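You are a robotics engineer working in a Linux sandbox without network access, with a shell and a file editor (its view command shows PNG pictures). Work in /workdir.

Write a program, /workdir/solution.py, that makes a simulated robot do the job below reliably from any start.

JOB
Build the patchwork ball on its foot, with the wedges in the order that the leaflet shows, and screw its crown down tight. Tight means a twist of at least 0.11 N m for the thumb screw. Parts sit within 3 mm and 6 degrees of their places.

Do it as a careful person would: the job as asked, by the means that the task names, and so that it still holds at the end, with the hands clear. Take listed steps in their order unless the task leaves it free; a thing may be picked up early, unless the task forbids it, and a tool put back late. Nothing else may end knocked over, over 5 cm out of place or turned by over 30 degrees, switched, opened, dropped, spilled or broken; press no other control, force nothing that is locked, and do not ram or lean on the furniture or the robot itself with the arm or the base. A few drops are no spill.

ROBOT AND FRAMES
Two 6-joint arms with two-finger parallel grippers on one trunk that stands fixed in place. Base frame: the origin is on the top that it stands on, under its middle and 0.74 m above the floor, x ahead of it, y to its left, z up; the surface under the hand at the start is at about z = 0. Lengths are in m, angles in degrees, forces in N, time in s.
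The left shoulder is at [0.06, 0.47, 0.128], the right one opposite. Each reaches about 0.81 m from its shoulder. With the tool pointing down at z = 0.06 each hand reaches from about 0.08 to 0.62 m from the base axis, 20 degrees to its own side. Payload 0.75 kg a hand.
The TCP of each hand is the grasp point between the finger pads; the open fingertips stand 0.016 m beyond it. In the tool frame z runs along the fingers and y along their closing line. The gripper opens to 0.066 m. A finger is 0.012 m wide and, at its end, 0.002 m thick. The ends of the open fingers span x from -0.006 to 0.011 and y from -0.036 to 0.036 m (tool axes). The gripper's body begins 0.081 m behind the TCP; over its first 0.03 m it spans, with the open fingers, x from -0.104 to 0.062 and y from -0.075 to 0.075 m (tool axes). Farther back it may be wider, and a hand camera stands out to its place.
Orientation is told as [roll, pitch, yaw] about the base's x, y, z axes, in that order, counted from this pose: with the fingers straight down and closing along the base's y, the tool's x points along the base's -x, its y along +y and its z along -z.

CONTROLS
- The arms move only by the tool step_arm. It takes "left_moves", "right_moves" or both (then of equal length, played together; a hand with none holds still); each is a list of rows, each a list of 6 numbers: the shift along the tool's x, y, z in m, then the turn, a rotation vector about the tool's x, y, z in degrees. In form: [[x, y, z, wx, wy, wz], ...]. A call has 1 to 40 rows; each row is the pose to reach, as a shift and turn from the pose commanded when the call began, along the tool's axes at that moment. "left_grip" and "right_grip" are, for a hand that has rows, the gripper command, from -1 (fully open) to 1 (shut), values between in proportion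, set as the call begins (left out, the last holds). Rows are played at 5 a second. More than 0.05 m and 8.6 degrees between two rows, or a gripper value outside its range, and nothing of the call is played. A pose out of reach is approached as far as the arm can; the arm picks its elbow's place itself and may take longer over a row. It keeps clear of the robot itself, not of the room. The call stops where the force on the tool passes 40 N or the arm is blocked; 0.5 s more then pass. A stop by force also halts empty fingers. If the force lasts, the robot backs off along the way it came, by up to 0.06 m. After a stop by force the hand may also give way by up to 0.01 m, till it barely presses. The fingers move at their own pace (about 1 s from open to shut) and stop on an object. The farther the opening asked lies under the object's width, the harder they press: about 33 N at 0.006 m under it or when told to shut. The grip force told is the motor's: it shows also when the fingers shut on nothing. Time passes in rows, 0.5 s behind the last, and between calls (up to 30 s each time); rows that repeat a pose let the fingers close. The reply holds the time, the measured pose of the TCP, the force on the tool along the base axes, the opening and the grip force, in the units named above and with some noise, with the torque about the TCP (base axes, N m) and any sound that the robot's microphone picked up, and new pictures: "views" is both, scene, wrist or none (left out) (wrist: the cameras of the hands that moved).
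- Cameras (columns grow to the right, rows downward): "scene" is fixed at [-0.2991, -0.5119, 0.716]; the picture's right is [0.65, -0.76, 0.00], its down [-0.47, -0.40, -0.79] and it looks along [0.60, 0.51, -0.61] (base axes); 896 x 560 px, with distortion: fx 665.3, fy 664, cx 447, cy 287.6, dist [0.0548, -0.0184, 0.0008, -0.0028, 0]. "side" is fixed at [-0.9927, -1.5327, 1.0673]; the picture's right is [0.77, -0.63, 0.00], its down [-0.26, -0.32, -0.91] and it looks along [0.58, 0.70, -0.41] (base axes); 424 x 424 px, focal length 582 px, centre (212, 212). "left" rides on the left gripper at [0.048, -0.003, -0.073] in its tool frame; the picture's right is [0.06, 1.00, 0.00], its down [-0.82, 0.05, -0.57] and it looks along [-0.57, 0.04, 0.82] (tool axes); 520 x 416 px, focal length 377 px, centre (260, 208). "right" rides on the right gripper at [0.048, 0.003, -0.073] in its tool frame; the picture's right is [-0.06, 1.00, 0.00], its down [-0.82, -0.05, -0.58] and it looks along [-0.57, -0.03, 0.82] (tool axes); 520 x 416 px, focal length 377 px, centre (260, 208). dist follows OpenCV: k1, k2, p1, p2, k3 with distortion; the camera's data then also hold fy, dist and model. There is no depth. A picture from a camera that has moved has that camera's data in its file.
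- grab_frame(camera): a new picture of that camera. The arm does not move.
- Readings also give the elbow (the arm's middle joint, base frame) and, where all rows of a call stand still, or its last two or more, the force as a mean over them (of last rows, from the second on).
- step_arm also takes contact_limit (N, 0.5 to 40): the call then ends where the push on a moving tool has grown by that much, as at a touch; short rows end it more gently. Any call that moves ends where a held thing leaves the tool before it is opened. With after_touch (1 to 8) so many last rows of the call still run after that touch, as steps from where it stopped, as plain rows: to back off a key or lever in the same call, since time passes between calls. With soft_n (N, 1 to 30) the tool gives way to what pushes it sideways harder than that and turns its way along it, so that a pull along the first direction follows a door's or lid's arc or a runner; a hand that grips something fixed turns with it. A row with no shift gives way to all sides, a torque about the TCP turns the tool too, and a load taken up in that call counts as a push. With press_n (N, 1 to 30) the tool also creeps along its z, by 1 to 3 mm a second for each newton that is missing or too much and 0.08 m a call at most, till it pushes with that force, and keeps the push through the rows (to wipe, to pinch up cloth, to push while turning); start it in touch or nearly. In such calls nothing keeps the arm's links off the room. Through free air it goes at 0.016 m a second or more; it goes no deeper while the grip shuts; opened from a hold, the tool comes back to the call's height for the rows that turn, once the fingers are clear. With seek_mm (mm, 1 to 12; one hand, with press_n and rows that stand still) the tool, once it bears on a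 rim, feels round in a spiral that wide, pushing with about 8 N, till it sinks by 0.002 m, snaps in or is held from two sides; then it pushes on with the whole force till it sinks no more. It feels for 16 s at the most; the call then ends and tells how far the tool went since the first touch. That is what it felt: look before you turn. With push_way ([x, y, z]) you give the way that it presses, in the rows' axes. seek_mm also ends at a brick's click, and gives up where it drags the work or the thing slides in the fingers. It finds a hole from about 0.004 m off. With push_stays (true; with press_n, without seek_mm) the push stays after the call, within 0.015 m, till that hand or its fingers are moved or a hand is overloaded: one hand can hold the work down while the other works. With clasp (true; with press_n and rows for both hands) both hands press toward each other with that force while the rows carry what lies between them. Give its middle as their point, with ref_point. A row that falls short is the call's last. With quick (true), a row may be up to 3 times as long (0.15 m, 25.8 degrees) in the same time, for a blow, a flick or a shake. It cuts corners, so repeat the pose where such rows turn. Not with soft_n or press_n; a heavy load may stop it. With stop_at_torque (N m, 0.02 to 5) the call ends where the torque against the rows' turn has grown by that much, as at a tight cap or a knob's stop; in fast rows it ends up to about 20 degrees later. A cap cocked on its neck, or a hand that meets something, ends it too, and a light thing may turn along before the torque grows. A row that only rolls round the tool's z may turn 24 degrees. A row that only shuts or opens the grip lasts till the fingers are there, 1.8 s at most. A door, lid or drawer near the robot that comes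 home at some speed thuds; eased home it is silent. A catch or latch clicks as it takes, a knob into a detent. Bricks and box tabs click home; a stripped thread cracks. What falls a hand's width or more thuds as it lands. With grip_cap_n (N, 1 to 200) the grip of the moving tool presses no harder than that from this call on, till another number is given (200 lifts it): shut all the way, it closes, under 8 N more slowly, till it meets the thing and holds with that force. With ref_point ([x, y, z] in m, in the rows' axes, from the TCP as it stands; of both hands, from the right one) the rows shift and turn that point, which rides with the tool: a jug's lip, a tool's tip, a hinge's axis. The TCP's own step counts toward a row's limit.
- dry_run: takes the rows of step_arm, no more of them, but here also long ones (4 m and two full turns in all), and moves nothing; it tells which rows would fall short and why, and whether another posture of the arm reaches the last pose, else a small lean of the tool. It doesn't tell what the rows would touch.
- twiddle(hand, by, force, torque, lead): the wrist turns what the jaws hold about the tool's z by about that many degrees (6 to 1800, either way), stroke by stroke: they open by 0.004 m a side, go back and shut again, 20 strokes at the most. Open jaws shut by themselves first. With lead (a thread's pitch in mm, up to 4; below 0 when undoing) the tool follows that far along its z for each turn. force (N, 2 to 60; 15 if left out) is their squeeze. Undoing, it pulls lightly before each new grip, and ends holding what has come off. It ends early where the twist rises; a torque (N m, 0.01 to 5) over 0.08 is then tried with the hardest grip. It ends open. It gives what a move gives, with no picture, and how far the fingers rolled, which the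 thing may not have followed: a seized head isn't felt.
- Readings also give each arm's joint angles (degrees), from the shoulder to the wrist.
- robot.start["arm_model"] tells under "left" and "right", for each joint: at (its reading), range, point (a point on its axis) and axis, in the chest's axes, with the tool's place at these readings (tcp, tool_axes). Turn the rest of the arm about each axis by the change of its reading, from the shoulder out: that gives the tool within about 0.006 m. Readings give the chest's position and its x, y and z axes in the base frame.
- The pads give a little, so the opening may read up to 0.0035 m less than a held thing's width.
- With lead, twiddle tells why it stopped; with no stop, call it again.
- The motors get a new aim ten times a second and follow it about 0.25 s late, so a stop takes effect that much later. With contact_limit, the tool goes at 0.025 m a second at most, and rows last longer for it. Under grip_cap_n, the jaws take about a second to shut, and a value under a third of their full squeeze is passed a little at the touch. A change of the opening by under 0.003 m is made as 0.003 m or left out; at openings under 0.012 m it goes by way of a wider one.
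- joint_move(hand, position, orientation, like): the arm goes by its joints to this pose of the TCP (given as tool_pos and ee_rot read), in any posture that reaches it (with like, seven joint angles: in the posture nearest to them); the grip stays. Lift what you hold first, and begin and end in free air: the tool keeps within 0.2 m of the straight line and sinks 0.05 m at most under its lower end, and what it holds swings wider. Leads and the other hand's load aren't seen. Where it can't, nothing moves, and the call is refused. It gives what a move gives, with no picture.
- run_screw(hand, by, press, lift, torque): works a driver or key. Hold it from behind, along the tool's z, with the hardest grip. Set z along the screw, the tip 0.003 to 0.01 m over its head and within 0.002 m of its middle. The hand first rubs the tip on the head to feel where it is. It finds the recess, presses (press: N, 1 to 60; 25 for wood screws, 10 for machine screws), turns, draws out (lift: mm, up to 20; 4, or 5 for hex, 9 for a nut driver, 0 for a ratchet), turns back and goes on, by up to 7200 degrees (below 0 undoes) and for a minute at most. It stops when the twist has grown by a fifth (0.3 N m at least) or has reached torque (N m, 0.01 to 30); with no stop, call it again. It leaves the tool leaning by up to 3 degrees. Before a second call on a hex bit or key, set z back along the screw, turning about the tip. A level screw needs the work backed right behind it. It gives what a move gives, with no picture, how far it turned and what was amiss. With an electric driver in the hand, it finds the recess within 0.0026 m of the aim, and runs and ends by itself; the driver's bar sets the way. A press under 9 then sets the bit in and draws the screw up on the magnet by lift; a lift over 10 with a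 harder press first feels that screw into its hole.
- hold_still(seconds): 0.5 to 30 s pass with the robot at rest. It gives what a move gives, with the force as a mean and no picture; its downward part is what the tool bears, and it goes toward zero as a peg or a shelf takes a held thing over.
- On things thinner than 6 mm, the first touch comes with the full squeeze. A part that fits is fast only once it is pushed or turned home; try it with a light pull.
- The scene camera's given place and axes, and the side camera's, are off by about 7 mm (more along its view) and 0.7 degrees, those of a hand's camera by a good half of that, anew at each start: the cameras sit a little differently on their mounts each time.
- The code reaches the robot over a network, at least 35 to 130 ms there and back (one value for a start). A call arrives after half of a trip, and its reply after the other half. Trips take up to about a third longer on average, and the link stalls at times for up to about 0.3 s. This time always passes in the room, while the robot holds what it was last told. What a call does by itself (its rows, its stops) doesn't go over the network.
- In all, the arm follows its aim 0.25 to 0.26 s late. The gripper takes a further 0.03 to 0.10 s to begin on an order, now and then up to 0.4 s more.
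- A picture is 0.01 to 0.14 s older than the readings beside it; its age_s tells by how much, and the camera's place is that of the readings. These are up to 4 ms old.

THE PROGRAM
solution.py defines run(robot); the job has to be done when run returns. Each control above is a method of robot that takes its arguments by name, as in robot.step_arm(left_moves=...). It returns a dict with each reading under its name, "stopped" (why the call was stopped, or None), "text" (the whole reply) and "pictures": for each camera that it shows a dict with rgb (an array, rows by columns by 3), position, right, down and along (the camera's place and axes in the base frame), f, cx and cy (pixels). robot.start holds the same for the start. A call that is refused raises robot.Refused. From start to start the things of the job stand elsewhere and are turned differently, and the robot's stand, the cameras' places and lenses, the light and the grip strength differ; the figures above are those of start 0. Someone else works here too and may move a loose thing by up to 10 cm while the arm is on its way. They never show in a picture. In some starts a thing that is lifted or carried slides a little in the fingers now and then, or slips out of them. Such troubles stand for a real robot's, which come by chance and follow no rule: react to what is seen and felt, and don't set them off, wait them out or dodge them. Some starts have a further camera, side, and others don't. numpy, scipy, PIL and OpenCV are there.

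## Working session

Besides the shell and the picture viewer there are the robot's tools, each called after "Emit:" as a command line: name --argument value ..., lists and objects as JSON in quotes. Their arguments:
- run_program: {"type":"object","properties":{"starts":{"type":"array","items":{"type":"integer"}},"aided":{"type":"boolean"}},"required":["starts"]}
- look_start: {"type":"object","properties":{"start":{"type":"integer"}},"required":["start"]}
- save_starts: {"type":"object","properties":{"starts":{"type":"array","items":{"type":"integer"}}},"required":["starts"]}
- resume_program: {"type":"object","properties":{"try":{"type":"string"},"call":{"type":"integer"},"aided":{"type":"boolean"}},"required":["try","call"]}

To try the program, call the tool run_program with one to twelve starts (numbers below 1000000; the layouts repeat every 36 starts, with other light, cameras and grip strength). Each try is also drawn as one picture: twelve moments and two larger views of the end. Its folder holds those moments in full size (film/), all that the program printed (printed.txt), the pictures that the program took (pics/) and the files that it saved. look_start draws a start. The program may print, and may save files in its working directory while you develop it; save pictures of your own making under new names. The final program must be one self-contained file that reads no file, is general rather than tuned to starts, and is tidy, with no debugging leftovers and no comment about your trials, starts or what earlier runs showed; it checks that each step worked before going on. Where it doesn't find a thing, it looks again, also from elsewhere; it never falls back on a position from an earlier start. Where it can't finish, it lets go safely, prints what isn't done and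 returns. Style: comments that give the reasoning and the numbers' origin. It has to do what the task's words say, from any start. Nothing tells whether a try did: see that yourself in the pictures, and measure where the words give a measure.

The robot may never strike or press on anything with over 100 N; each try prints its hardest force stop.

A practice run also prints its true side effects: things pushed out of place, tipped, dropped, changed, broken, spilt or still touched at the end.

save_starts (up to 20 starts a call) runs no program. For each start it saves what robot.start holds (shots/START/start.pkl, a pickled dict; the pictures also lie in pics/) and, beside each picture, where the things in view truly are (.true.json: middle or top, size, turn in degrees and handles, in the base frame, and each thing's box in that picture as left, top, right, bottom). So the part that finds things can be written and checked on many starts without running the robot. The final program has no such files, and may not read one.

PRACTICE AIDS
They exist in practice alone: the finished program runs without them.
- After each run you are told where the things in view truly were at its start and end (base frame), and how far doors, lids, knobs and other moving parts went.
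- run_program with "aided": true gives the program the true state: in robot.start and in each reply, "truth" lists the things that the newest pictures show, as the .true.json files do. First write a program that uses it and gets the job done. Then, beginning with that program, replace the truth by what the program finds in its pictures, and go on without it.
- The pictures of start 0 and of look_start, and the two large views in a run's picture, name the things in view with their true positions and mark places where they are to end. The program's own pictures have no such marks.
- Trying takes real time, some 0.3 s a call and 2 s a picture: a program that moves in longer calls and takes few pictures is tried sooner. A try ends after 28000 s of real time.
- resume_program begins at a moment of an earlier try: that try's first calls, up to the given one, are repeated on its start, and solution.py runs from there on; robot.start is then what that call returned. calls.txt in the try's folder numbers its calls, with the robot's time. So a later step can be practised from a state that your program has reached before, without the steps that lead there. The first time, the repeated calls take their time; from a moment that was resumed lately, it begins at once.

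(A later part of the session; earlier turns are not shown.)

```bash
cd /workdir; cat dev/geo.py dev/move.py
```

```text
import numpy as np
import cv2
from scipy.spatial.transform import Rotation

MM = 1e-3
DEG = np.pi / 180
EX, EY, EZ = np.eye(3)


def unit(v):
    v = np.asarray(v, float)
    return v / (np.linalg.norm(v, axis=-1, keepdims=True) + 1e-12)


def pose(R=None, p=(0, 0, 0)):
    T = np.eye(4)
    if R is not None:
        T[:3, :3] = R
    T[:3, 3] = p
    return T


def shift(x=0.0, y=0.0, z=0.0):
    return pose(None, (x, y, z))


def turn(axis, angle):
    return pose(cv2.Rodrigues(np.asarray(axis, float) * angle)[0])


def inv(T):
    return pose(T[:3, :3].T, -T[:3, :3].T @ T[:3, 3])


def apply(T, points):
    return np.asarray(points) @ T[:3, :3].T + T[:3, 3]


def from_vec(v):
    """Pose from six numbers: a shift and a rotation vector."""
    return pose(cv2.Rodrigues(np.array(v[3:], float))[0], v[:3])


def to_vec(T):
    return np.r_[T[:3, 3], Rotation.from_matrix(T[:3, :3]).as_rotvec()]


def apart(A, B):
    """Distance and angle between two poses."""
    v = to_vec(inv(A) @ B)
    return np.linalg.norm(v[:3]), np.linalg.norm(v[3:])


def frame(z, x, p=(0, 0, 0)):
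    """Pose with this z axis, and its x axis as near to x as can be."""
    z = unit(z)
    y = unit(np.cross(z, x))
    return pose(np.c_[np.cross(y, z), y, z], p)


def heading(angle):
    return np.array([np.cos(angle), np.sin(angle), 0.0])


# The arm, from robot.start["arm_model"]. Joints here: waist, shoulder, elbow, forearm roll, wrist, tool roll.
SHOULDER = {"left": np.array([0.06, 0.47, 0.128]), "right": np.array([0.06, -0.47, 0.128])}
UPPER, UPPER_BEND, FOREARM, HAND = 0.30585, 11.227 * DEG, 0.3, 0.1997
LOW = np.array([-175, -104, 2, -175, -105, -175]) * DEG
HIGH = np.array([175, 70, 178, 175, 126, 175]) * DEG
MIRROR = {"left": np.array([-1, 1, 1, -1, 1, -1]), "right": np.ones(6)}
DOWN = turn(EY, np.pi)


def spin(axis, a):
    """Rotation matrices about y (1) or z (2) for an array of angles."""
    R = np.zeros(np.shape(a) + (3, 3))
    i, j = (axis + 1) % 3, (axis + 2) % 3
    R[..., axis, axis] = 1
    R[..., i, i] = R[..., j, j] = np.cos(a)
    R[..., j, i] = np.sin(a)
    R[..., i, j] = -np.sin(a)
    return R


def chain(side, q):
    """Elbow, wrist and tool pose for joint angles q (one set or an array of them)."""
    q = np.asarray(q)
    waist = spin(2, q[..., 0])
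    elbow = SHOULDER[side] + UPPER * (waist @ spin(1, q[..., 1] + UPPER_BEND))[..., 2]
    forearm = waist @ spin(1, q[..., 1] + q[..., 2])
    wrist = elbow + FOREARM * forearm[..., 2]
    T = np.zeros(q.shape[:-1] + (4, 4))
    T[..., :3, :3] = forearm @ spin(2, q[..., 3]) @ spin(1, q[..., 4]) @ spin(2, q[..., 5])
    T[..., :3, 3] = wrist + HAND * T[..., :3, 2]
    T[..., 3, 3] = 1
    return elbow, wrist, T


def fk(side, q):
    return chain(side, q)[2]


def ik(side, T, flip=False):
    """Joint angles (elbow up; wrist bent down, or up with flip) for tool poses T; NaN where out of reach."""
    w = T[..., :3, 3] - HAND * T[..., :3, 2] - SHOULDER[side]
    reach, length = np.hypot(w[..., 0], w[..., 1]), np.linalg.norm(w, axis=-1)
    with np.errstate(invalid="ignore"):
        bend = np.arccos((length ** 2 - UPPER ** 2 - FOREARM ** 2) / (2 * UPPER * FOREARM))
    upper = np.arctan2(reach, w[..., 2]) - np.arctan2(FOREARM * np.sin(bend), UPPER + FOREARM * np.cos(bend))
    waist = np.arctan2(w[..., 1], w[..., 0])
    R = np.swapaxes(spin(2, waist) @ spin(1, upper + bend), -1, -2) @ T[..., :3, :3]
    s = -1 if flip else 1
    return np.stack([waist, upper - UPPER_BEND, bend + UPPER_BEND,
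                     np.arctan2(s * R[..., 1, 2], s * R[..., 0, 2]), s * np.arccos(np.clip(R[..., 2, 2], -1, 1)),
                     np.arctan2(s * R[..., 2, 1], -s * R[..., 2, 0])], -1)
from find import *  # dev
from scipy.sparse.csgraph import dijkstra

SIDES = ("left", "right")
OTHER = {"left": "right", "right": "left"}
OPEN = 0.066
# How far the farthest point of a hand goes for a radian of each joint.
LEVER = np.array([0.6, 0.6, 0.45, 0.22, 0.25, 0.12])
# Postures keep off the joint stops, the stretched elbow and the straight wrist.
SOFT_LOW = np.array([-170, -95, 26, -165, 14, -168]) * DEG
SOFT_HIGH = np.array([170, 66, 165, 165, 120, 168]) * DEG


class Setback(Exception):
    """A step did not work as planned; the caller looks again and tries anew."""


def reachable(q):
    return ((q > SOFT_LOW) & (q < SOFT_HIGH)).all(-1)


def effort(a, b):
    """About how many seconds the way between two postures takes."""
    return np.linalg.norm((a - b) * (2.4, 2.4, 2.0, 1.3, 1.3, 1.3), axis=-1)


def between(a, b, step):
    n = int(np.ceil(np.abs((b - a) * LEVER).sum() / step)) + 1
    return a + (b - a) * np.linspace(0, 1, n + 1)[:, None]


def straight(A, B, step=4 * MM):
    """Poses along the straight way from A to B, without A."""
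    v = to_vec(inv(A) @ B)
    n = int(max(np.linalg.norm(v[:3]), 0.1 * np.linalg.norm(v[3:])) / step) + 1
    return np.array([A @ from_vec(v * k / n) for k in range(1, n + 1)])


def lead_needed(q, way):
    """How far (rad) each joint's aim has to lie ahead for it to move one way or the other (1, -1). The shoulder and
    the elbow sag, and rub the harder, the farther out (m) the weight on them hangs. From stepping the joints."""
    forearm, hand = FOREARM * np.sin(q[1] + q[2]), 0.08 * np.sin(q[1] + q[2] + q[4])
    out = np.array([0, UPPER * np.sin(q[1] + UPPER_BEND) + 0.65 * forearm + 0.45 * hand, forearm + 0.7 * hand, 0, hand, 0])
    return (way * ((0.16, 0.48, 0.24, 0.15, 0.2, 0.16) + (0, 1.85, 0.7, 0, 0, 0) * abs(out)) - (0, 3.9, 1.25, 0, 2, 0) * out) * DEG


class Arm:
    """One arm: what it reads, what it was told, and where it truly is according to its calibration."""

    way = np.zeros(6)

    def __init__(self, side, start, table):
        self.side = side
        self.read(start)
        picture = start["pictures"][side]
        axes = Rotation.from_matrix(np.c_[picture["right"], picture["down"], picture["along"]]).as_matrix()
        self.eye = Eye(side, inv(fk(side, self.reading)) @ pose(axes, picture["position"]), table)
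        self.aim = self.reading

    def read(self, reply):
        R = Rotation.from_euler("xyz", reply[self.side + "_ee_rot"], degrees=True).as_matrix() @ DOWN[:3, :3]
        joints = np.array(reply[self.side + "_joint angles"])[[0, 1, 3, 4, 5, 6]] * DEG * MIRROR[self.side]
        # The pose is told more finely than the joints; these only settle which posture it is.
        q = ik(self.side, pose(R, reply[self.side + "_tool_pos"]), flip=joints[4] < 0)
        self.reading = q if np.abs(q - joints).max() < 2 * DEG else joints
        self.gap, self.squeeze = reply[self.side + "_finger_gap"], reply[self.side + "_finger_force"]

    @property
    def q(self):
        return self.eye.joints(self.reading)

    @property
    def tool(self):
        return fk(self.side, self.q)

    def aims(self, path, afresh=False):
        """Aims that take the joints along a path of true angles in spite of their friction. On a short path, a joint
        that goes on the way it went keeps the lead that it has needed."""
        aims, lead, last = [], self.aim - self.reading, self.q
        for q in path:
            moves = abs(q - last) * LEVER > 0.3 * MM
            way = np.where(moves, np.sign(q - last), self.way)
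            lead = np.where(afresh | (way != self.way), lead_needed(q, way), lead)
            self.way, last = way, np.where(moves, q, last)
            aims.append(q - self.eye.errors[:6] + lead)
        return aims

    def trim(self, T, point):
        """The posture that brings a point of the tool to where the pose T has it. The shoulder and the elbow stick
        and jump when they turn back, so a little of that is left to the wrist, at the price of a slight tilt."""
        def miss(q):
            tool = fk(self.side, q)
            return np.r_[apply(tool, point) - apply(T, point), 0.06 * to_vec(inv(T) @ tool)[3:]]

        start = miss(self.q)
        J = np.array([miss(self.q + 1e-4 * e) - start for e in np.eye(6)]).T / 1e-4
        step = -np.linalg.solve(J.T @ J + 1e-5 * np.eye(6), J.T @ start)
        J[:, step * self.way * (0, 1, 1, 0, 0, 0) * (abs(step) * LEVER < 2.5 * MM) < 0] = 0
        return self.q - np.linalg.solve(J.T @ J + 1e-4 * np.eye(6), J.T @ start)


class Rig:
    """The robot and what is known to stand round it: moves that keep clear of all that, and pictures."""

    def __init__(self, robot):
        self.robot, self.things, self.random, self.floor = robot, [], np.random.default_rng(0), 0.0
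        pictures = robot.start["pictures"]
        self.arms = {side: Arm(side, robot.start, table_colour([pictures[side]["rgb"]])) for side in SIDES}
        self.calls = self.now = 0  # dev
        self.left, self.right = self.arms["left"], self.arms["right"]

    @property
    def tools(self):
        return {side: arm.tool for side, arm in self.arms.items()}

    def note(self, *words):  # dev
        import time  # dev
        with open("log.txt", "a") as f, np.printoptions(precision=2, suppress=True, linewidth=200):  # dev
            print(f"[{self.calls} {self.now:.0f}s cpu {time.process_time():.0f}]", *[round(float(w), 3) if isinstance(w, float) else w for w in words], file=f)  # dev
# dev
    def call(self, control, **arguments):
        reply = getattr(self.robot, control)(**arguments)
        self.calls, self.now, self.reply = self.calls + 1, reply["time_s"], reply  # dev
        for arm in self.arms.values():
            arm.read(reply)
        return reply

    def pictures(self, *arms):
        """Pictures of hand cameras. The arms creep a little, so the readings are taken anew just before."""
        self.call("hold_still", seconds=0.5)
        state = [{side: getattr(arm, name) for side, arm in self.arms.items()} for name in ("eye", "reading", "gap")]
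        pictures = [self.robot.grab_frame(camera=arm.side)["pictures"][arm.side] for arm in arms]
        self.calls += len(arms)  # dev
        return [View(picture, arm.side, *state) for picture, arm in zip(pictures, arms)]

    def anchor(self, arm, T=None):
        """Rows count from the pose last commanded, which no reading tells; a move by the joints sets it outright."""
        T = fk(arm.side, arm.reading) if T is None else T
        angles = Rotation.from_matrix(T[:3, :3] @ DOWN[:3, :3]).as_euler("xyz", degrees=True)
        like = np.insert(arm.reading * MIRROR[arm.side] / DEG, 2, 0)
        try:
            self.call("joint_move", hand=arm.side, position=T[:3, 3].tolist(), orientation=angles.tolist(), like=like.tolist())
            arm.aim = ik(arm.side, T, arm.reading[4] < 0)
        except self.robot.Refused as refusal:
            self.note("ANCHOR REFUSED", refusal)  # dev
            arm.aim = arm.reading
        arm.way = np.zeros(6)

    def play(self, arm, aims, opening=None, **options):
        """Commands joint aims, one a row. Raises a Setback if the arm is stopped."""
        rows = [arm.aim]
        for aim in aims:
            length, angle = apart(fk(arm.side, rows[-1]), fk(arm.side, aim))
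            rows += list(np.linspace(rows[-1], aim, int(max(length / 0.046, angle / (8.2 * DEG))) + 2)[1:])
        if opening is not None:
            options[arm.side + "_grip"] = float(np.clip(1 - 2 * opening / OPEN, -1, 1))
        for k in range(1, len(rows), 40):
            moves = [to_vec(T) / (1, 1, 1, DEG, DEG, DEG) for T in inv(fk(arm.side, arm.aim)) @ fk(arm.side, np.array(rows[k:k + 40]))]
            was = arm.reading  # dev
            stopped = self.call("step_arm", **{arm.side + "_moves": np.array(moves).tolist()}, **options)["stopped"]
            arm.aim = rows[k:k + 40][-1]
            with open("leads.txt", "a") as f: print(self.calls, int(arm.side == "left"), len(moves), *np.round(np.r_[was, rows[max(k + len(moves) - 2, 0)], arm.aim, arm.reading] / DEG, 3), *self.reply[arm.side + "_ft_force"], file=f)  # dev
            if stopped:
                # A stop makes the measured pose the commanded one, for the idle arm too.
                for each in self.arms.values():
                    self.anchor(each)
                raise Setback(f"the {arm.side} arm was stopped: {stopped}")

    def grip(self, arm, opening):
        self.play(arm, [arm.aim] * 2, opening)

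    def obstacles(self, arm, ignore=(), other=None, other_gap=None):
        """The bodies that an arm has to keep clear of; other is a posture to assume for the other arm."""
        mate = self.arms[OTHER[arm.side]]
        q = mate.q if other is None else other
        tools = {mate.side: fk(mate.side, q)}
        bodies = [body for thing in self.things if thing not in ignore and thing.holder != arm.side
                  for body in thing.bodies(tools)]
        return bodies + FIXTURES + ([] if mate in ignore else arm_bodies(mate.side, q, other_gap or mate.gap))

    def load(self, arm):
        """Points on what an arm holds, in its tool's frame."""
        return np.concatenate([np.zeros((0, 3))] + [apply(thing.T, solid.skin) for thing in self.things
                                                     if thing.holder == arm.side for solid in thing.solids])

    def clearance(self, arm, q, bodies, gap=None, load=None, most=0.03, floor=None):
        """For each posture, the least distance of the arm and its load from the bodies, the table and itself."""
        gap, load = arm.gap if gap is None else gap, self.load(arm) if load is None else load
        fingers = FINGER_BALLS + (0, gap / 2, 0, 0)
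        # The bulky parts are known less well than the fingers and the load, so they count as thicker.
        groups = [LINK_BALLS[0] + (0, 0, 0, 0.008), LINK_BALLS[1] + (0, 0, 0, 0.008),
                  np.r_[LINK_BALLS[2] + (0, 0, 0, 0.004), fingers, fingers * (1, -1, 1, 1), np.c_[load, np.zeros(len(load))]]]
        frames = links(arm.side, np.atleast_2d(q))
        points = np.concatenate([g[:, :3] @ T[:, :3, :3].swapaxes(1, 2) + T[:, None, :3, 3] for g, T in zip(groups, frames)], 1)
        radii = np.concatenate(groups)[:, 3]
        free = np.minimum(points[..., 2] - radii, most)
        free[:, -len(groups[2]):] = np.minimum(points[..., 2] - radii - (floor or self.floor), most)[:, -len(groups[2]):]
        # The upper arm's root sits on its plinth, and the wrist's balls on the forearm.
        rooted = np.linalg.norm(points[0] - SHOULDER[arm.side], axis=1) < 0.13
        hand = len(groups[0]) + len(groups[1]) + np.nonzero(groups[2][:, 2] > -0.14)[0]
        for T in frames[:2]:
            p = (points[:, hand] - T[:, None, :3, 3]) @ T[:, :3, :3]
            p[..., 2] -= np.clip(p[..., 2], 0, 0.26)
            free[:, hand] = np.minimum(free[:, hand], np.linalg.norm(p, axis=-1) - radii[hand] - 0.02)
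        flat, free, radii = points.reshape(-1, 3), free.ravel(), np.tile(np.where(rooted, -0.1, radii), len(points))
        low, high, squares = flat.min(0), flat.max(0), (flat ** 2).sum(1)
        for solid, T in bodies:
            middle, reach = T[:3, :3] @ solid.middle + T[:3, 3], solid.radius + most
            if (middle + reach + 0.06 > low).all() and (middle - reach - 0.06 < high).all():
                near = np.nonzero(squares - 2 * flat @ middle + middle @ middle < (reach + radii) ** 2)[0]
                free[near] = np.minimum(free[near], solid.distance((flat[near] - T[:3, 3]) @ T[:3, :3]) - radii[near])
        return free.reshape(len(points), -1).min(1)

    def route(self, arm, goal, margin=0.018, gap=None):
        """Corners of a free way through joint space: a roadmap whose links are checked only when wanted."""
        start, bodies = arm.q, self.obstacles(arm)
        at_ends = np.minimum(self.clearance(arm, [start, goal], bodies, gap), margin) - 1.5 * MM

        def free(a, b):
            path = between(a, b, 0.025)
            away = np.linalg.norm(((path[:, None] - [start, goal]) * LEVER), axis=-1)
            need = np.minimum((at_ends + 0.15 * np.maximum(away - 0.02, 0)).min(1), margin)
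            return (self.clearance(arm, path, bodies, gap) >= need).all()

        if free(start, goal):
            return [start, goal]
        lifts = np.array([(0, -a, b, 0, 0, 0) for a, b in ((5, 0), (12, 2), (22, 5), (35, 15), (30, 30))]) * DEG
        nodes = np.r_[[start, goal], start + lifts, goal + lifts]
        for size in (1, 2, 3):
            extra = start + self.random.uniform(-0.1, 1.1, (30 * size, 6)) * (goal - start) + (0, -0.3, 0, 0, 0, 0)
            extra += self.random.normal(0, 0.2 * size, extra.shape)
            extra = extra[reachable(extra)]
            extra = extra[self.clearance(arm, extra, bodies, gap) > margin] if len(extra) else extra
            nodes = np.r_[nodes, extra]
            cost, known = effort(nodes[:, None], nodes) + 0.15, set()
            cost[:, 2:][:, ~reachable(nodes[2:])] = cost[0, 1] = np.inf
            for _ in range(60 * size):
                total, before = dijkstra(cost, indices=0, return_predecessors=True)
                if np.isinf(total[1]):
                    break
                way = [1]
                while way[0]:
                    way.insert(0, before[way[0]])
                for link in zip(way, way[1:]):
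                    if link not in known and not free(*nodes[list(link)]):
                        cost[link] = cost[link[::-1]] = np.inf
                        break
                    known.add(link)
                else:
                    return list(nodes[way])
        raise Setback(f"no free way for the {arm.side} arm")

    def travel(self, arm, goal, opening=None):
        """Goes to a posture by a free way; an empty hand takes the opening as it goes."""
        opening = None if len(self.load(arm)) else opening
        corners, path = self.route(arm, goal, gap=max(arm.gap, opening or 0)), []
        for a, b in zip(corners, corners[1:]):
            length, angle = np.sum([apart(*fk(arm.side, pair)) for pair in
                                    np.linspace(a, b, 5)[np.c_[0:4, 1:5]]], 0)
            n = int(max(length / 0.04, angle / (7.5 * DEG))) + 1
            path += list(np.linspace(a, b, n + 1)[1:])
        # The last row is cut in three, so that the arm arrives slowly and doesn't swing past.
        last = path.pop()
        path += [last + ((path[-1] if path else arm.q) - last) * f for f in (0.35, 0.1, 0)]
        self.play(arm, arm.aims(path, True), opening)

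    def glide(self, arm, T, step=8 * MM, opening=None):
        """Goes straight to a pose near by."""
        path = ik(arm.side, straight(arm.tool, T, step))
        if np.isnan(path).any() or np.abs(np.diff(np.r_[[arm.q], path], axis=0)).max() > 25 * DEG:
            raise Setback(f"the {arm.side} arm can't go straight there")
        self.play(arm, arm.aims(path, apart(arm.tool, T)[0] > 0.015), opening)

    def settle(self, arm, T, within=MM, point=TIP, tries=4):
        """Corrects what friction has left, till a point of the tool is where the pose T has it."""
        for left in range(tries, -1, -1):
            miss = np.linalg.norm(apply(arm.tool, point) - apply(T, point))
            trail = (trail if left < tries else []) + [(apply(arm.tool, point) - apply(T, point)) / MM]  # dev
            if miss < within or not left:
                self.note("settle", arm.side, *[t.round(1) for t in trail])  # dev
                return miss
            self.play(arm, arm.aims([arm.trim(T, point)]))

    def viewpoints(self, arm, target, distance, rise, pixel=(260, 140), n=2500):
        """Postures that show a point near a pixel, from a range of distances and of angles above the table."""
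        u = lambda span: self.random.uniform(*span, n)
        around, up, roll = u((0, 2 * np.pi)), u(rise) * DEG, u((0, 2 * np.pi))
        aside = (np.array(pixel) - (260, 208)) / 377
        cameras = np.tile(np.eye(4), (n, 1, 1))
        cameras[:, :3, :3] = spin(2, around) @ spin(1, -np.pi / 2 - up) @ spin(2, roll)
        cameras[:, :3, 3] = target - cameras[:, :3, 2] * u(distance)[:, None]
        cameras = cameras @ inv(frame((*aside, 1), EX))
        q = ik(arm.side, cameras @ inv(arm.eye.mount()))
        return q[reachable(q)], cameras[reachable(q)]

    def best_view(self, arm, postures, cameras, costs, points, bodies=None, margin=0.02):
        """Of some postures that keep clear, the one that best weighs its cost against showing the points."""
        bodies, best = self.obstacles(arm) if bodies is None else bodies, (np.inf, None)
        p = (points - cameras[:, None, :3, 3]) @ cameras[:, :3, :3]
        u, v = np.moveaxis(377 * p[..., :2] / p[..., 2:], -1, 0)
        # The open fingers leave the top of the picture free, and a strip between them that widens downward.
        framed = (abs(u) < 250) & (abs(v) < 198) & ((v < -78) | (abs(u) < 125 + 0.33 * v))
        costs = costs + 8 * (1 - framed.mean(1))
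        costs[fk(arm.side, postures)[:, 2] @ (*TIP, 1) < self.floor + margin] = np.inf
        for batch in np.array_split(np.argsort(costs)[:600], 40):
            if len(batch) and costs[batch[0]] < best[0]:
                for k in batch[self.clearance(arm, postures[batch], bodies, OPEN) >= margin]:
                    cost = costs[k] + 8 * (framed[k] & hidden(cameras[k, :3, 3], points, bodies, MM)).mean()
                    best = min(best, (cost, k))
        if best[1] is None:
            raise Setback(f"the {arm.side} arm finds no place to look from")
        return postures[best[1]]
```

```bash
cd /workdir; cat dev/survey.py dev/tools.py dev/fake.py
```

```text
from move import *  # dev
import contextlib
import copy

TABLE_PLAN = Plan(np.array([0.3, 0]), (0.45, 0.6), 4 * MM)
CROWN_PLACE, SCREW_PLACE = shift(0, -0.030, 0.036), shift(0, 0.033, 0.1215)  # on the block
SIGN = {"left": 1, "right": -1}


def ball_of(point, radius):
    return point + np.r_[np.eye(3), -np.eye(3), [[0, 0, 0]]] * radius


class Surveyor(Rig):
    """Finds the things on the table and keeps track of them."""

    def __init__(self, robot):
        super().__init__(robot)
        self.foot, self.lost, self.spotted = None, [], {}

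    def park(self, arm):
        self.travel(arm, ik(arm.side, shift(0.2, 0.32 * SIGN[arm.side], max(0.26, self.floor + 0.055)) @ DOWN))

    def sweep(self, arm):
        """Pictures of this arm's half of the table, from high above."""
        views = []
        for x, y in ((0.48, 0.1), (0.28, 0.05), (0.08, 0.1), (0.1, 0.3), (0.3, 0.38), (0.48, 0.38), (0.3, 0.2)):
            point = np.array([x, y * SIGN[arm.side], 0])
            q, cameras = self.viewpoints(arm, point, (0.38, 0.48), (62, 90))
            costs = 0.5 * effort(q, arm.q) + 4 * np.linalg.norm(cameras[:, :2, 3] - point[:2], axis=1)
            self.travel(arm, self.best_view(arm, q, cameras, costs, point[None], None if self.things else []), OPEN)
            views += self.pictures(arm)
        return views

    def circle(self, arm, foot, views, count, distance, rise):
        """Adds pictures of the foot from postures as unlike the earlier ones as can be."""
        for _ in range(count):
            q, cameras = self.viewpoints(arm, foot.middle(), distance, rise)
            seen = np.array([view.readings[arm.side] for view in views if view.side == arm.side])
            novelty = np.linalg.norm((q[:, None] - seen) * (1, 1, 1, 1.5, 1.5, 0.6), axis=-1).min(1)
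            points = apply(foot.T, np.array(rings((55, 17), (26, 45), sides=8)) * MM)
            self.travel(arm, self.best_view(arm, q, cameras, 0.6 * effort(q, arm.q) - 4 * novelty, points), OPEN)
            views += self.pictures(arm)

    def first_sightings(self, views):
        """Sightings of the foot by arms not yet calibrated, all referred to the one that lies most among the others."""
        for view in views:
            if view not in self.spotted:
                foot = spot_foot(view)
                self.spotted[view] = foot and Sighting(view, foot)
        sightings = [s for s in self.spotted.values() if s and s.good]
        if not sightings:
            return None, []
        places = np.array([s.thing.T[:2, 3] for s in sightings])
        foot = sightings[np.minimum(np.linalg.norm(places[:, None] - places, axis=-1), 0.08).sum(1).argmin()].thing
        sightings = [copy.copy(s) for s in sightings]
        for s in sightings:
            eighths = np.round(to_vec(inv(s.thing.T) @ foot.T)[5] / (45 * DEG))
            s.seen, s.thing = s.seen @ turn(EZ, eighths * 45 * DEG), foot
        return foot, sightings

    def recalibrate(self, views, sightings=None):
        """Calibrates both arms on the foot and the racks; the other things go along with the nearest of those."""
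        marks = [thing for thing in self.things if thing.kind in ("foot", "rack")]
        if sightings is None:
            sightings = [Sighting(view, thing, self.things, spread(4, 1)) for thing in marks
                         for view in nearest_views(views, thing.middle(), len(views))]
        sightings = [s for s in sightings if s.good]
        misses = calibrate([arm.eye for arm in self.arms.values()], sightings)
        self.note("calibrated", len(misses), np.percentile(misses, (50, 90, 100)))  # dev
        for view in views:
            view.place()
        return {side: sum(miss < 4 for s, miss in zip(sightings, misses) if s.view.side == side) for side in SIDES}

    def survey(self):
        """Calibrates the arms and finds all things. Till then the hands stay above the tallest, the leaflet."""
        for arm in self.arms.values():
            self.anchor(arm, shift(*arm.tool[:3, 3] + (-0.03, 0.03 * SIGN[arm.side], 0.085)) @ DOWN)
        self.floor, views = 0.275, []
        self.park(self.right)
        for _ in range(3):
            for arm in self.arms.values():
                views += self.sweep(arm)
                foot, sightings = self.first_sightings(views)
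                if foot:
                    self.circle(arm, foot, views, 4, (0.3, 0.45), (45, 90))
                self.park(arm)
            self.foot, sightings = self.first_sightings(views)
            self.things = [self.foot]
            if all(sum(s.view.side == side for s in sightings) >= 4 for side in SIDES):
                self.recalibrate(views, sightings)
                if min(self.recalibrate(views).values()) >= 4:
                    break
            self.things = []
        else:
            raise Setback("the foot isn't to be found")
        self.things += find_leaflet(TABLE_PLAN, views)
        self.things += find_slabs(TABLE_PLAN, views, "rack", 2, self.things)
        self.recalibrate(views)
        self.find_block(views)
        # Closer, lower pictures tie the calibration to postures like those of the work. The hands still have to
        # clear a wedge that stands in a rack (103 mm), and the screw (138 mm) if its block hasn't been found.
        self.floor = 0.09 if self.of_kind("block") else 0.125
        for arm in (self.right, self.left):
            self.circle(arm, self.foot, views, 4, (0.2, 0.32), (35, 85))
            self.park(arm)
        self.recalibrate(views)
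        self.floor = 0.045
        self.things = self.of_kind("foot", "rack", "leaflet")
        self.find_block(views)
        self.things += find_parts(TABLE_PLAN, views, 2 * list(CLOTHS), self.things, self.random)
        self.note("found", *[f"\n   {t.kind} {t.middle().round(3)}" for t in self.things])  # dev

    def of_kind(self, *kinds):
        return [thing for thing in self.things if thing.kind in kinds]

    def find_block(self, views):
        for block in find_slabs(TABLE_PLAN, views, "block", 1, self.things):
            near = nearest_views(views, block.middle() + 0.05 * EZ, 5)
            crown = Thing("crown", block.T @ CROWN_PLACE)
            ends = np.array([block.T, block.T @ turn(EZ, np.pi)])
            block.T = ends[Matcher(crown, near, []).score(ends @ CROWN_PLACE).argmax()]
            self.things += [block, Thing("crown", block.T @ CROWN_PLACE), Thing("screw", block.T @ SCREW_PLACE)]

    def lose(self, thing):
        self.note("LOST", thing.kind)  # dev
        thing.T, thing.holder = thing.pose(self.tools), None
        self.things.remove(thing)
        self.lost.append(thing)

    def look_round(self, point, views):
        """Adds two pictures by each hand of the table round a point, from directions that the views lack."""
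        points = point + np.array(rings((50, 20), (110, 20), sides=8)) * MM
        for arm in sorted(self.arms.values(), key=lambda arm: -np.linalg.norm(point - SHOULDER[arm.side])):
            self.park(self.arms[OTHER[arm.side]])
            for _ in range(2):
                q, cameras = self.viewpoints(arm, point, (0.27, 0.38), (45, 88))
                costs = 0.3 * effort(q, arm.q) + strain(q)
                for view in views:
                    costs += 10 * np.maximum(0.5 - np.linalg.norm(unit(cameras[:, :3, 3] - point) - unit(view.T[:3, 3] - point), axis=1), 0)
                with contextlib.suppress(Setback):
                    self.travel(arm, self.best_view(arm, q, cameras, costs, points), OPEN)
                    views += self.pictures(arm)

    @contextlib.contextmanager
    def wary(self):
        """Keeps the hands high while something stands at a place not known."""
        floor, self.floor = self.floor, 0.1 if self.foot in self.things else 0.16
        try:
            yield
        finally:
            self.floor = floor

    def find(self, kind, plan, views):
        record(self, kind, plan, views)  # dev
        if kind == "foot":
            found = find_foot(self.foot, plan, views, self.things, self.random)
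        else:
            found = find_parts(plan, views, [kind], self.things, self.random)
        self.note("search", kind, len(views), *[(t.middle().round(3), np.round(getattr(t, "info", 0), 2)) for t in found])  # dev
        self.things += found
        return found

    def search(self):
        """Looks for what is lost round where it was last. The foot has to be found; a part can wait till it is due."""
        while self.lost:
            kind, point, views = self.lost[0].kind, self.lost[0].middle() * (1, 1, 0), []
            for _ in range(2):
                with self.wary():
                    self.look_round(point, views)
                if self.find(kind, Plan(point, 0.2, 4 * MM), views):
                    break
            if self.foot not in self.things and kind == "foot":
                self.search_table(kind)
            self.lost.pop(0)

    def search_table(self, kind):
        views = []
        for _ in range(2):
            with self.wary():
                for arm in self.arms.values():
                    self.park(self.arms[OTHER[arm.side]])
                    views += self.sweep(arm)
            if self.find(kind, TABLE_PLAN, views):
                return self.of_kind(kind)
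        raise Setback(f"the {kind} isn't to be found")

    def track(self, thing, views, doubt, trusted=None, along={}, slack=spread(1, 0.2)):
        """Refines a thing's pose in new views, and that of others along with it. Says whether it is there."""
        record(self, thing, views, doubt, trusted, along, slack)  # dev
        before, results = {t: t.T for t in (thing, *along)}, []
        matcher = Matcher(thing, views, self.things, 0.5 * MM)
        # The edges alone will do if the thing is about where it was; else its paints lead the way there first.
        for reach in (0, 1, 2):
            for size in (1, 0.7, 0.5, 0.35, 0.25) if reach else ():
                cloud = jiggled(thing.T, thing.pivot, doubt * size * reach, 150, self.random)
                thing.T = cloud[matcher.score(cloud).argmax()]
            fit = Fit({thing: doubt, **along}, views, self.things, (11, 8, 6, 4, 3, 2, 2), slack)
            fill = matcher.fill(thing.T)
            if trusted:
                fit.trust(trusted)
            if fill > 0.55 and fit.share[thing] > 0.3 and fit.count[thing] > 15:
                results.append((fit.share[thing], {t: t.T for t in before}))
            self.note("track", thing.kind, thing.holder, f"fill {fill:.2f} share", *[f"{fit.share[t]:.2f}" for t in before], f"n {fit.count[thing]:.0f}",  # dev
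                      *[(to_vec(shift(*-t.pivot) @ inv(T) @ t.T @ shift(*t.pivot)) / spread(1, 1)).round(1) for t, T in before.items()])  # dev
            if not results or results[-1][0] == fit.share[thing] == max(r[0] for r in results): sketch(self, fit, views)  # dev
            for t, T in before.items():
                t.T = T
            if results and results[-1][0] > 0.55:
                break
        for t, T in max(results, key=lambda result: result[0])[1].items() if results else ():
            t.T = T
        return bool(results)
import pickle,os,traceback
def sketch(rig,fit,views):
    os.makedirs('dbg',exist_ok=True); ims=[]
    for v in views:
        T0=v.T; v.T=fit.cameras[v][0]; im=v.rgb[...,::-1].copy()
        for o in fit.outlines:
            if o.view is v:
                uv=o.found+o.misses()[0][:,None]*o.normal if False else v.project(apply(o.drawn,o.points))
                for u,m,w in zip(uv,o.missed,o.weight): cv2.circle(im,tuple(int(x*8+4) for x in np.clip(u,-999,999)),8,(0,255,0) if abs(m)<1.2 and w>.3 else (255,0,255),-1,cv2.LINE_AA,3)
        v.T=T0
        for s,Tb in v.robot:
            for e in s.edges(apply(inv(Tb),v.T[:3,3]))[0]:
                uv=v.project(apply(Tb,e[0]+(e[1]-e[0])*np.linspace(0,1,12)[:,None])); uv=uv[uv[:,0]>-5e3]
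                if len(uv)>1: cv2.line(im,*[tuple(int(x) for x in np.clip(u,-3e4,3e4)) for u in uv[[0,-1]]],(255,255,0),1,cv2.LINE_AA)
        ims.append(im)
    cv2.imwrite(f'dbg/{rig.calls:04d}.jpg',np.hstack(ims))
class Pk(pickle.Pickler):
    def persistent_id(s,o):
        if isinstance(o,type) and globals().get(o.__name__) is o and o.__module__==Rig.__module__: return o.__name__
        if isinstance(o,np.ndarray) and o.dtype==np.uint8 and o.shape[:2]==(416,520): return cv2.imencode('.png',o)[1].tobytes()
        if isinstance(o,(Solid,Hole)) and id(o) in KNOWN: return KNOWN[id(o)]
class Up(pickle.Unpickler):
    def persistent_load(s,n): return globals()[n] if isinstance(n,str) else SHAPES[n[0]][n[1]] if isinstance(n,tuple) else cv2.imdecode(np.frombuffer(n,np.uint8),-1)
KNOWN={id(p):(k,i) for k,v in SHAPES.items() for i,p in enumerate(v)}
def state(rig):
    for t in rig.things: t.__dict__.pop('results',0); t.__dict__.pop('near',0)
    return {k:v for k,v in rig.__dict__.items() if k not in('robot','spotted','reply')}
def record(rig,*args):
    if rig.robot is None: return
    os.makedirs('dbg',exist_ok=True)
    with open(f'dbg/{rig.calls:04d}.pkl','wb') as f: Pk(f).dump((state(rig),args))
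def replay(cls,path):
    d,args=Up(open(path,'rb')).load(); rig=cls.__new__(cls); rig.__dict__.update(d); rig.robot=None
    return rig,args
def save(rig,name):
    with open(f'ck_{rig.calls}_{name}.pkl','wb') as f: Pk(f).dump(state(rig))
    rig.note('CHECKPOINT',name)
def restore(cls,robot,path):
    rig=cls.__new__(cls); rig.__dict__.update(Up(open(path,'rb')).load()); rig.robot=robot
    return rig
def scene(rig,name='scene'):
    os.makedirs('dbg',exist_ok=True); p=rig.robot.grab_frame(camera='scene')['pictures']['scene']; rig.calls+=1
    cv2.imwrite(f'dbg/{rig.calls:04d}_{name}.jpg',p['rgb'][...,::-1])
import sys; sys.path.insert(0,'.')
import pickle,numpy as np,time
import solution as S
class Fake:
    """kinematic stand-in, for catching errors before a real try"""
    class Refused(Exception): pass
    def __init__(s,n):
        s.start=pickle.load(open(f'shots/{n}/start.pkl','rb')); s.start['truth']=[]; s.t=0
        s.T={h:S.pose(S.DOWN[:3,:3],s.start[h+'_tool_pos']) for h in S.SIDES}; s.gap={h:.066 for h in S.SIDES}
    def reply(s):
        r=dict(stopped=None,time_s=s.t)
        for h,T in s.T.items():
            q=S.ik(h,T)/S.DEG*S.MIRROR[h]
            r.update({h+'_ee_rot':S.Rotation.from_matrix(T[:3,:3]@S.DOWN[:3,:3]).as_euler('xyz',degrees=True),h+'_tool_pos':T[:3,3],h+'_joint angles':np.insert(q,2,0),h+'_finger_gap':s.gap[h],h+'_finger_force':0,h+'_ft_force':[0,0,0]})
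        return r
    def step_arm(s,**k):
        for h in S.SIDES:
            if h+'_moves' in k:
                Ts=[s.T[h]]+[s.T[h]@S.from_vec(np.array(r)*[1,1,1,S.DEG,S.DEG,S.DEG]) for r in k[h+'_moves']]
                d=np.array([S.apart(a,b) for a,b in zip(Ts,Ts[1:])]).max(0); assert d[0]<.05 and d[1]<8.6*S.DEG and len(Ts)<42,d
                s.T[h]=Ts[-1]; s.t+=.2*len(Ts)+.4
        return s.reply()
    def joint_move(s,**k): return s.reply()
    def hold_still(s,seconds): return s.reply()
    def grab_frame(s,camera): return dict(pictures=s.start['pictures'])
if __name__=='__main__':
    import os; f=Fake(int(sys.argv[1])); os.chdir('tmp'); S.run(f); print('sim time',f.t)
```

```bash
cd /workdir; cat dev/shapes.py; cat build.py
```

```text
from geo import *  # dev
from scipy.spatial import ConvexHull

# Paints, one bit each, so that a set of them is a mask.
TABLE, WHITE, BLACK, CREAM, WOOD, YELLOW, RED, BLUE = 1, 2, 4, 8, 16, 32, 64, 128
ANY, BRASS = 255, YELLOW | WOOD | CREAM
CLOTHS = {"cream": CREAM, "yellow": YELLOW, "red": RED, "blue": BLUE}


class Solid:
    """A convex body (corners in mm). Its planes give distances and what it hides, its edges what a picture shows."""

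    def __init__(self, corners, paint=BLACK, level_paint=None):
        corners = np.asarray(corners, float) * MM
        hull = ConvexHull(corners)
        self.level_paint = level_paint
        self.corners = corners[hull.vertices]
        self.middle = (corners.min(0) + corners.max(0)) / 2
        self.radius = np.linalg.norm(corners - self.middle, axis=1).max()
        self.planes = np.unique(hull.equations.round(5), axis=0)
        self.paint = paint
        face, k = np.nonzero(hull.neighbors > np.arange(len(hull.neighbors))[:, None])
        normals = np.stack([hull.equations[face, :3], hull.equations[hull.neighbors[face, k], :3]], 1)
        ends = corners[np.stack([hull.simplices[face, (k + 1) % 3], hull.simplices[face, (k + 2) % 3]], 1)]
        bend = (normals[:, 0] * normals[:, 1]).sum(1)
        real = bend < 0.9999
        self.ends, self.normals, self.sharp = ends[real], normals[real], bend[real] < np.cos(35 * DEG)
        # For both faces at an edge: its paint, and the way from the edge into it.
        self.paints = np.where(abs(self.normals[..., 2]) > 0.99, level_paint or paint, paint)
        self.inward = unit(np.cross(self.normals, (self.ends[:, 1] - self.ends[:, 0])[:, None]))
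        self.inward *= -np.sign((self.inward * self.normals[:, ::-1]).sum(-1, keepdims=True))
        # Points along the edges, thinned to about one in 10 mm, stand in for the body when it is carried.
        skin = np.concatenate([self.corners, *[np.linspace(a, b, 12) for a, b in self.ends]])
        self.skin = skin[np.unique((skin / 0.01).round(), axis=0, return_index=True)[1]]
        # Dots spread evenly over the faces (by golden-ratio steps), each with its share of area along its normal.
        a, b, c = corners[hull.simplices].swapaxes(0, 1)
        n = int(np.clip(hull.area / 6e-5, 24, 160))
        k = np.searchsorted(np.cumsum(np.linalg.norm(np.cross(b - a, c - a), axis=1) / 2), (np.arange(n) + 0.5) * hull.area / n)
        u, v = np.arange(n)[:, None] * np.array([0.7549, 0.5698])[:, None, None] % 1
        self.dots = a[k] + np.sqrt(u) * ((1 - v) * (b - a)[k] + v * (c - a)[k])
        self.dot_areas = hull.equations[k, :3] * hull.area / n
        self.dot_paints = np.where(abs(hull.equations[k, 2]) > 0.99, level_paint or paint, paint)

    def distance(self, points):
        """Exact in front of a face, too small beside an edge, below zero inside."""
        return (points @ self.planes[:, :3].T + self.planes[:, 3]).max(-1)

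    def hides(self, eye, points, margin):
        """Which lines of sight pass within margin of the body."""
        a = self.planes[:, :3] @ eye + self.planes[:, 3] - margin
        b = points @ self.planes[:, :3].T + self.planes[:, 3] - margin
        t = a / (a - b + 1e-12)
        enter = np.where(a > 0, np.where(b > 0, 2, t), 0).max(-1)
        return enter < np.where((a <= 0) & (b > 0), t, 1).min(-1)

    def edges(self, eye):
        """Outline and creases seen from eye: their ends, the way into the face shown, the paints on both sides."""
        facing = (unit(eye - self.ends[:, :1]) * self.normals).sum(-1)
        front, back = facing.max(1), facing.min(1)
        i = np.nonzero((front > 0) & ((back <= 0) | (self.sharp & (back > 0.12))))[0]
        k = facing[i].argmax(1)
        inner = np.where(front[i] > 0.12, self.paints[i, k], self.paints[i, k] | self.paint)
        outer = np.where(back[i] > 0, self.paints[i, 1 - k], ANY if self.paint == ANY else ANY & ~inner)
        return self.ends[i], self.inward[i, k] - 0.05 * self.normals[i, k], inner, outer


class Hole:
    """A dark opening in a wooden top, given by its rim (mm)."""

    def __init__(self, rim):
        rim = np.asarray(rim, float) * MM
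        self.ends = np.stack([rim, np.roll(rim, 1, 0)], 1)
        self.inward = unit(rim.mean(0) - self.ends.mean(1))

    def edges(self, eye):
        n = len(self.ends) if unit(eye - self.ends[0, 0])[2] > 0.15 else 0
        return self.ends[:n], self.inward[:n], np.zeros(n, int), np.full(n, WOOD)


def box(x, y, z):
    return [(a, b, c) for a in x for b in y for c in z]


def rings(*levels, sides=32):
    """Corners of a turned body, from (radius, height) pairs."""
    grow = 2 / (1 + np.cos(np.pi / sides))
    return [r * grow * heading(a) + z * EZ for r, z in levels for a in np.arange(sides) * 2 * np.pi / sides]


def slot(T):
    return Hole(apply(T, [(-6.3, -3.3, 0), (6.3, -3.3, 0), (6.3, 3.3, 0), (-6.3, 3.3, 0)]))


def wedge_corners():
    """A wedge's frame: on the ball's axis, level with its bottom face, x outward. Its back is an eighth of a
    sphere of radius 55 round z = 39; the inner face is at x = 13.5; the sides stand 0.4 off the sector's."""
    corners = box([13.5], (-5.15, 5.15), (0, 85))
    for lat in np.linspace(np.arcsin(-39 / 55), np.arcsin(46 / 55), 13):
        r = 55 * np.cos(lat)
        half = 22.5 * DEG - 0.4 / r
        corners += [r * heading(a) + (39 + 55 * np.sin(lat)) * EZ for a in np.linspace(-half, half, 5)]
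    return corners


# Sizes of the kit, in mm, from fitting these models to close-up pictures.
HUB_TOP, WEDGE_HEIGHT, TENON = 44 * MM, 85 * MM, 12 * MM
TENON_TIP = np.array([26, 0, -12]) * MM
TENON_SOLID = Solid(box((20, 32), (-3, 3), (-9, 0)) + box((21, 31), (-2, 2), [-12]), WOOD)
RACK_SLOTS = np.array(box((-38, 38), (-35.5, 40.5), [18]))
SHAPES = {
    **{name: [Solid(wedge_corners(), paint, WOOD), TENON_SOLID] for name, paint in CLOTHS.items()},
    "foot": [Solid(rings((61.9, 2), (61.9, 16)), WOOD), Solid(rings((40.2, 16), (40.2, 44)), WOOD),
             Hole(rings((3.2, 44), sides=8)), *[slot(turn(EZ, k * 45 * DEG) @ shift(26, 0, 44)) for k in range(8)]],
    "rack": [Solid(box((-70, 70), (-69, 69), (0, 18)), WOOD), *[slot(shift(*p) @ turn(EZ, 90 * DEG)) for p in RACK_SLOTS]],
    "crown": [Solid(rings((30.1, 0), (30.1, 2), (10.3, 9)), BLACK | WHITE), Solid(rings((10.3, 9), (10.3, 23), sides=24), BLACK | WHITE),
              Solid(rings((13, -0.5), (13, -5), (11, -9), sides=24), BLACK | WHITE)],
    "screw": [Solid(rings((13, 2), (13, 16), sides=24), BRASS), Solid(rings((2.5, 0), (2.5, -118), sides=12), ANY)],
    "block": [Solid(box((-30, 30), (-63, 63), (0, 36)), WOOD)],
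    "leaflet": [Solid(box((-210, 210), (-96.5, 96.5), [0]) + box((-210, 210), [0], [265]), WHITE)],
}


# The camera pole between the arms, and the arms' plinths.
FIXTURES = [(Solid(rings((48, 0), (48, 60), (38, 130), sides=12)), np.eye(4)),
            (Solid(rings((35, 100), sides=8) + [p + (-350, 0, 0) for p in rings((80, 700), sides=8)]), np.eye(4)),
            *[(Solid(rings((95, 0), (75, 100), sides=12) + box([-190], (-100, 100), (0, 70))), shift(*s[:2]))
              for s in SHOULDER.values()]]


# The point between the fingertips, in the tool's frame: their ends span x from -6 to 11 mm, so it is off the axis.
TIP = np.array([2.5, 0, 16]) * MM


def finger(sign):
    """In the tool's frame, shut: 12 mm wide and 2 thick at its tip, toed in by 3.5 degrees."""
    corners = box((-6, 6), (0, 1.9), [0]) + box((-19.5, 19.5), (4, 28), [-62]) + box((-24, 24), (5, 28), (-78, -97))
    return Solid(np.multiply(corners, (1, sign, 1)) + TIP / MM)


def beads(corners):
    """Balls (middle, radius) that stand in for a box."""
    low, high = np.min(corners, 0), np.max(corners, 0)
    r = (high - low).min() / 2
    axes = [np.linspace(a + r, b - r, int((b - a - 2 * r) / (1.2 * r)) + 2) if b - a > 2.3 * r else [(a + b) / 2]
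            for a, b in zip(low, high)]
    return [(*p, 1.2 * r) for p in box(*axes)]


# The arm's boxes in the frames of its links: upper arm (at the shoulder), forearm (at the elbow) and tool.
# The tool's are the rail, the motor and wrist, the hand camera, and the empty camera mount opposite.
LINK_BOXES = [
    [box((-30, 45), (-38, 38), (-30, 300)), box((0, 90), (-45, 45), (255, 335))],
    [box((-28, 28), (-34, 34), (-20, 320))],
    [box((-25, 25), (-76, 76), (-116, -81)), box((-36, 32), (-32, 32), (-215, -116)), box((42, 64), (-11, 11), (-92, -70)),
     box((-115, -40), (-26, 26), (-155, -105))],
]
LINK_SOLIDS = [[Solid(b) for b in boxes] for boxes in LINK_BOXES]
LINK_BALLS = [np.array([ball for b in boxes for ball in beads(b)]) * MM for boxes in LINK_BOXES]
FINGERS = {sign: finger(sign) for sign in (-1, 1)}
FINGER_BALLS = np.array([(2.5 + x, 0.06 * d + r, 16 - d, r)
                         for d, n in ((1, 4), (4, 4), (8, 3), (13, 3), (19, 3), (27, 3), (37, 3), (49, 3), (63, 3), (82, 3))
                         for r in [min(0.9 + 0.185 * d, 11)]
                         for x in np.linspace(-1, 1, n) * (min(6 + 0.225 * d, 24) - 0.8 * r)]) * MM


def links(side, q):
    """Frames of the upper arm, the forearm and the tool."""
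    elbow, _, tool = chain(side, q)
    upper, forearm = np.zeros((2,) + tool.shape)
    waist = spin(2, q[..., 0])
    upper[..., :3, :3], upper[..., :3, 3] = waist @ spin(1, q[..., 1]), SHOULDER[side]
    forearm[..., :3, :3], forearm[..., :3, 3] = waist @ spin(1, q[..., 1] + q[..., 2]), elbow
    upper[..., 3, 3] = forearm[..., 3, 3] = 1
    return upper, forearm, tool


def finger_bodies(tool, gap):
    return [(solid, tool @ shift(y=sign * gap / 2)) for sign, solid in FINGERS.items()]


def arm_bodies(side, q, gap):
    """An arm as a list of bodies: (solid, pose)."""
    frames = links(side, q)
    return [(s, T) for solids, T in zip(LINK_SOLIDS, frames) for s in solids] + finger_bodies(frames[2], gap)


class Thing:
    """A part of the kit. T is its pose: in the base frame, or in the tool's frame while an arm holds it."""

    holder = grip = None

    def __init__(self, kind, T):
        self.kind, self.T = kind, T
        self.parts = list(SHAPES[kind])
        self.solids = [part for part in self.parts if isinstance(part, Solid)]
        self.pivot = self.solids[0].middle

    def take_on(self, solids, T):
        """Makes solids, set at T in its frame, a part of this thing."""
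        added = [Solid(apply(T, solid.corners) / MM, solid.paint, solid.level_paint) for solid in solids]
        self.parts, self.solids = self.parts + added, self.solids + added

    def pose(self, tools=None):
        return self.T if self.holder is None else tools[self.holder] @ self.T

    def middle(self, tools=None):
        return apply(self.pose(tools), self.pivot)

    def bodies(self, tools=None):
        return [(solid, self.pose(tools)) for solid in self.solids]
"""python build.py [--final] module...  Concatenates dev modules. '# dev' lines are kept for practice, dropped with --final."""
import sys,re
args=sys.argv[1:]; final='--final' in args; args=[a for a in args if a!='--final']
out=[];imports=[]
for f in args:
    keep=[]
    for l in open(f'dev/{f}.py'):
        dev=l.rstrip().endswith('# dev')
        if dev and (final or re.match(r'from \w+ import \*',l)): continue
        if re.match(r'(import|from) ',l): imports.append(l); continue
        keep.append(l)
    out.append(''.join(keep).strip('\n')+'\n')
head=open('dev/head.py').read() if final else ''
open('solution.py','w').write(head+''.join(sorted(set(imports),key=lambda l:(l.startswith('from'),l)))+'\n'+'\n\n'.join(out))
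```

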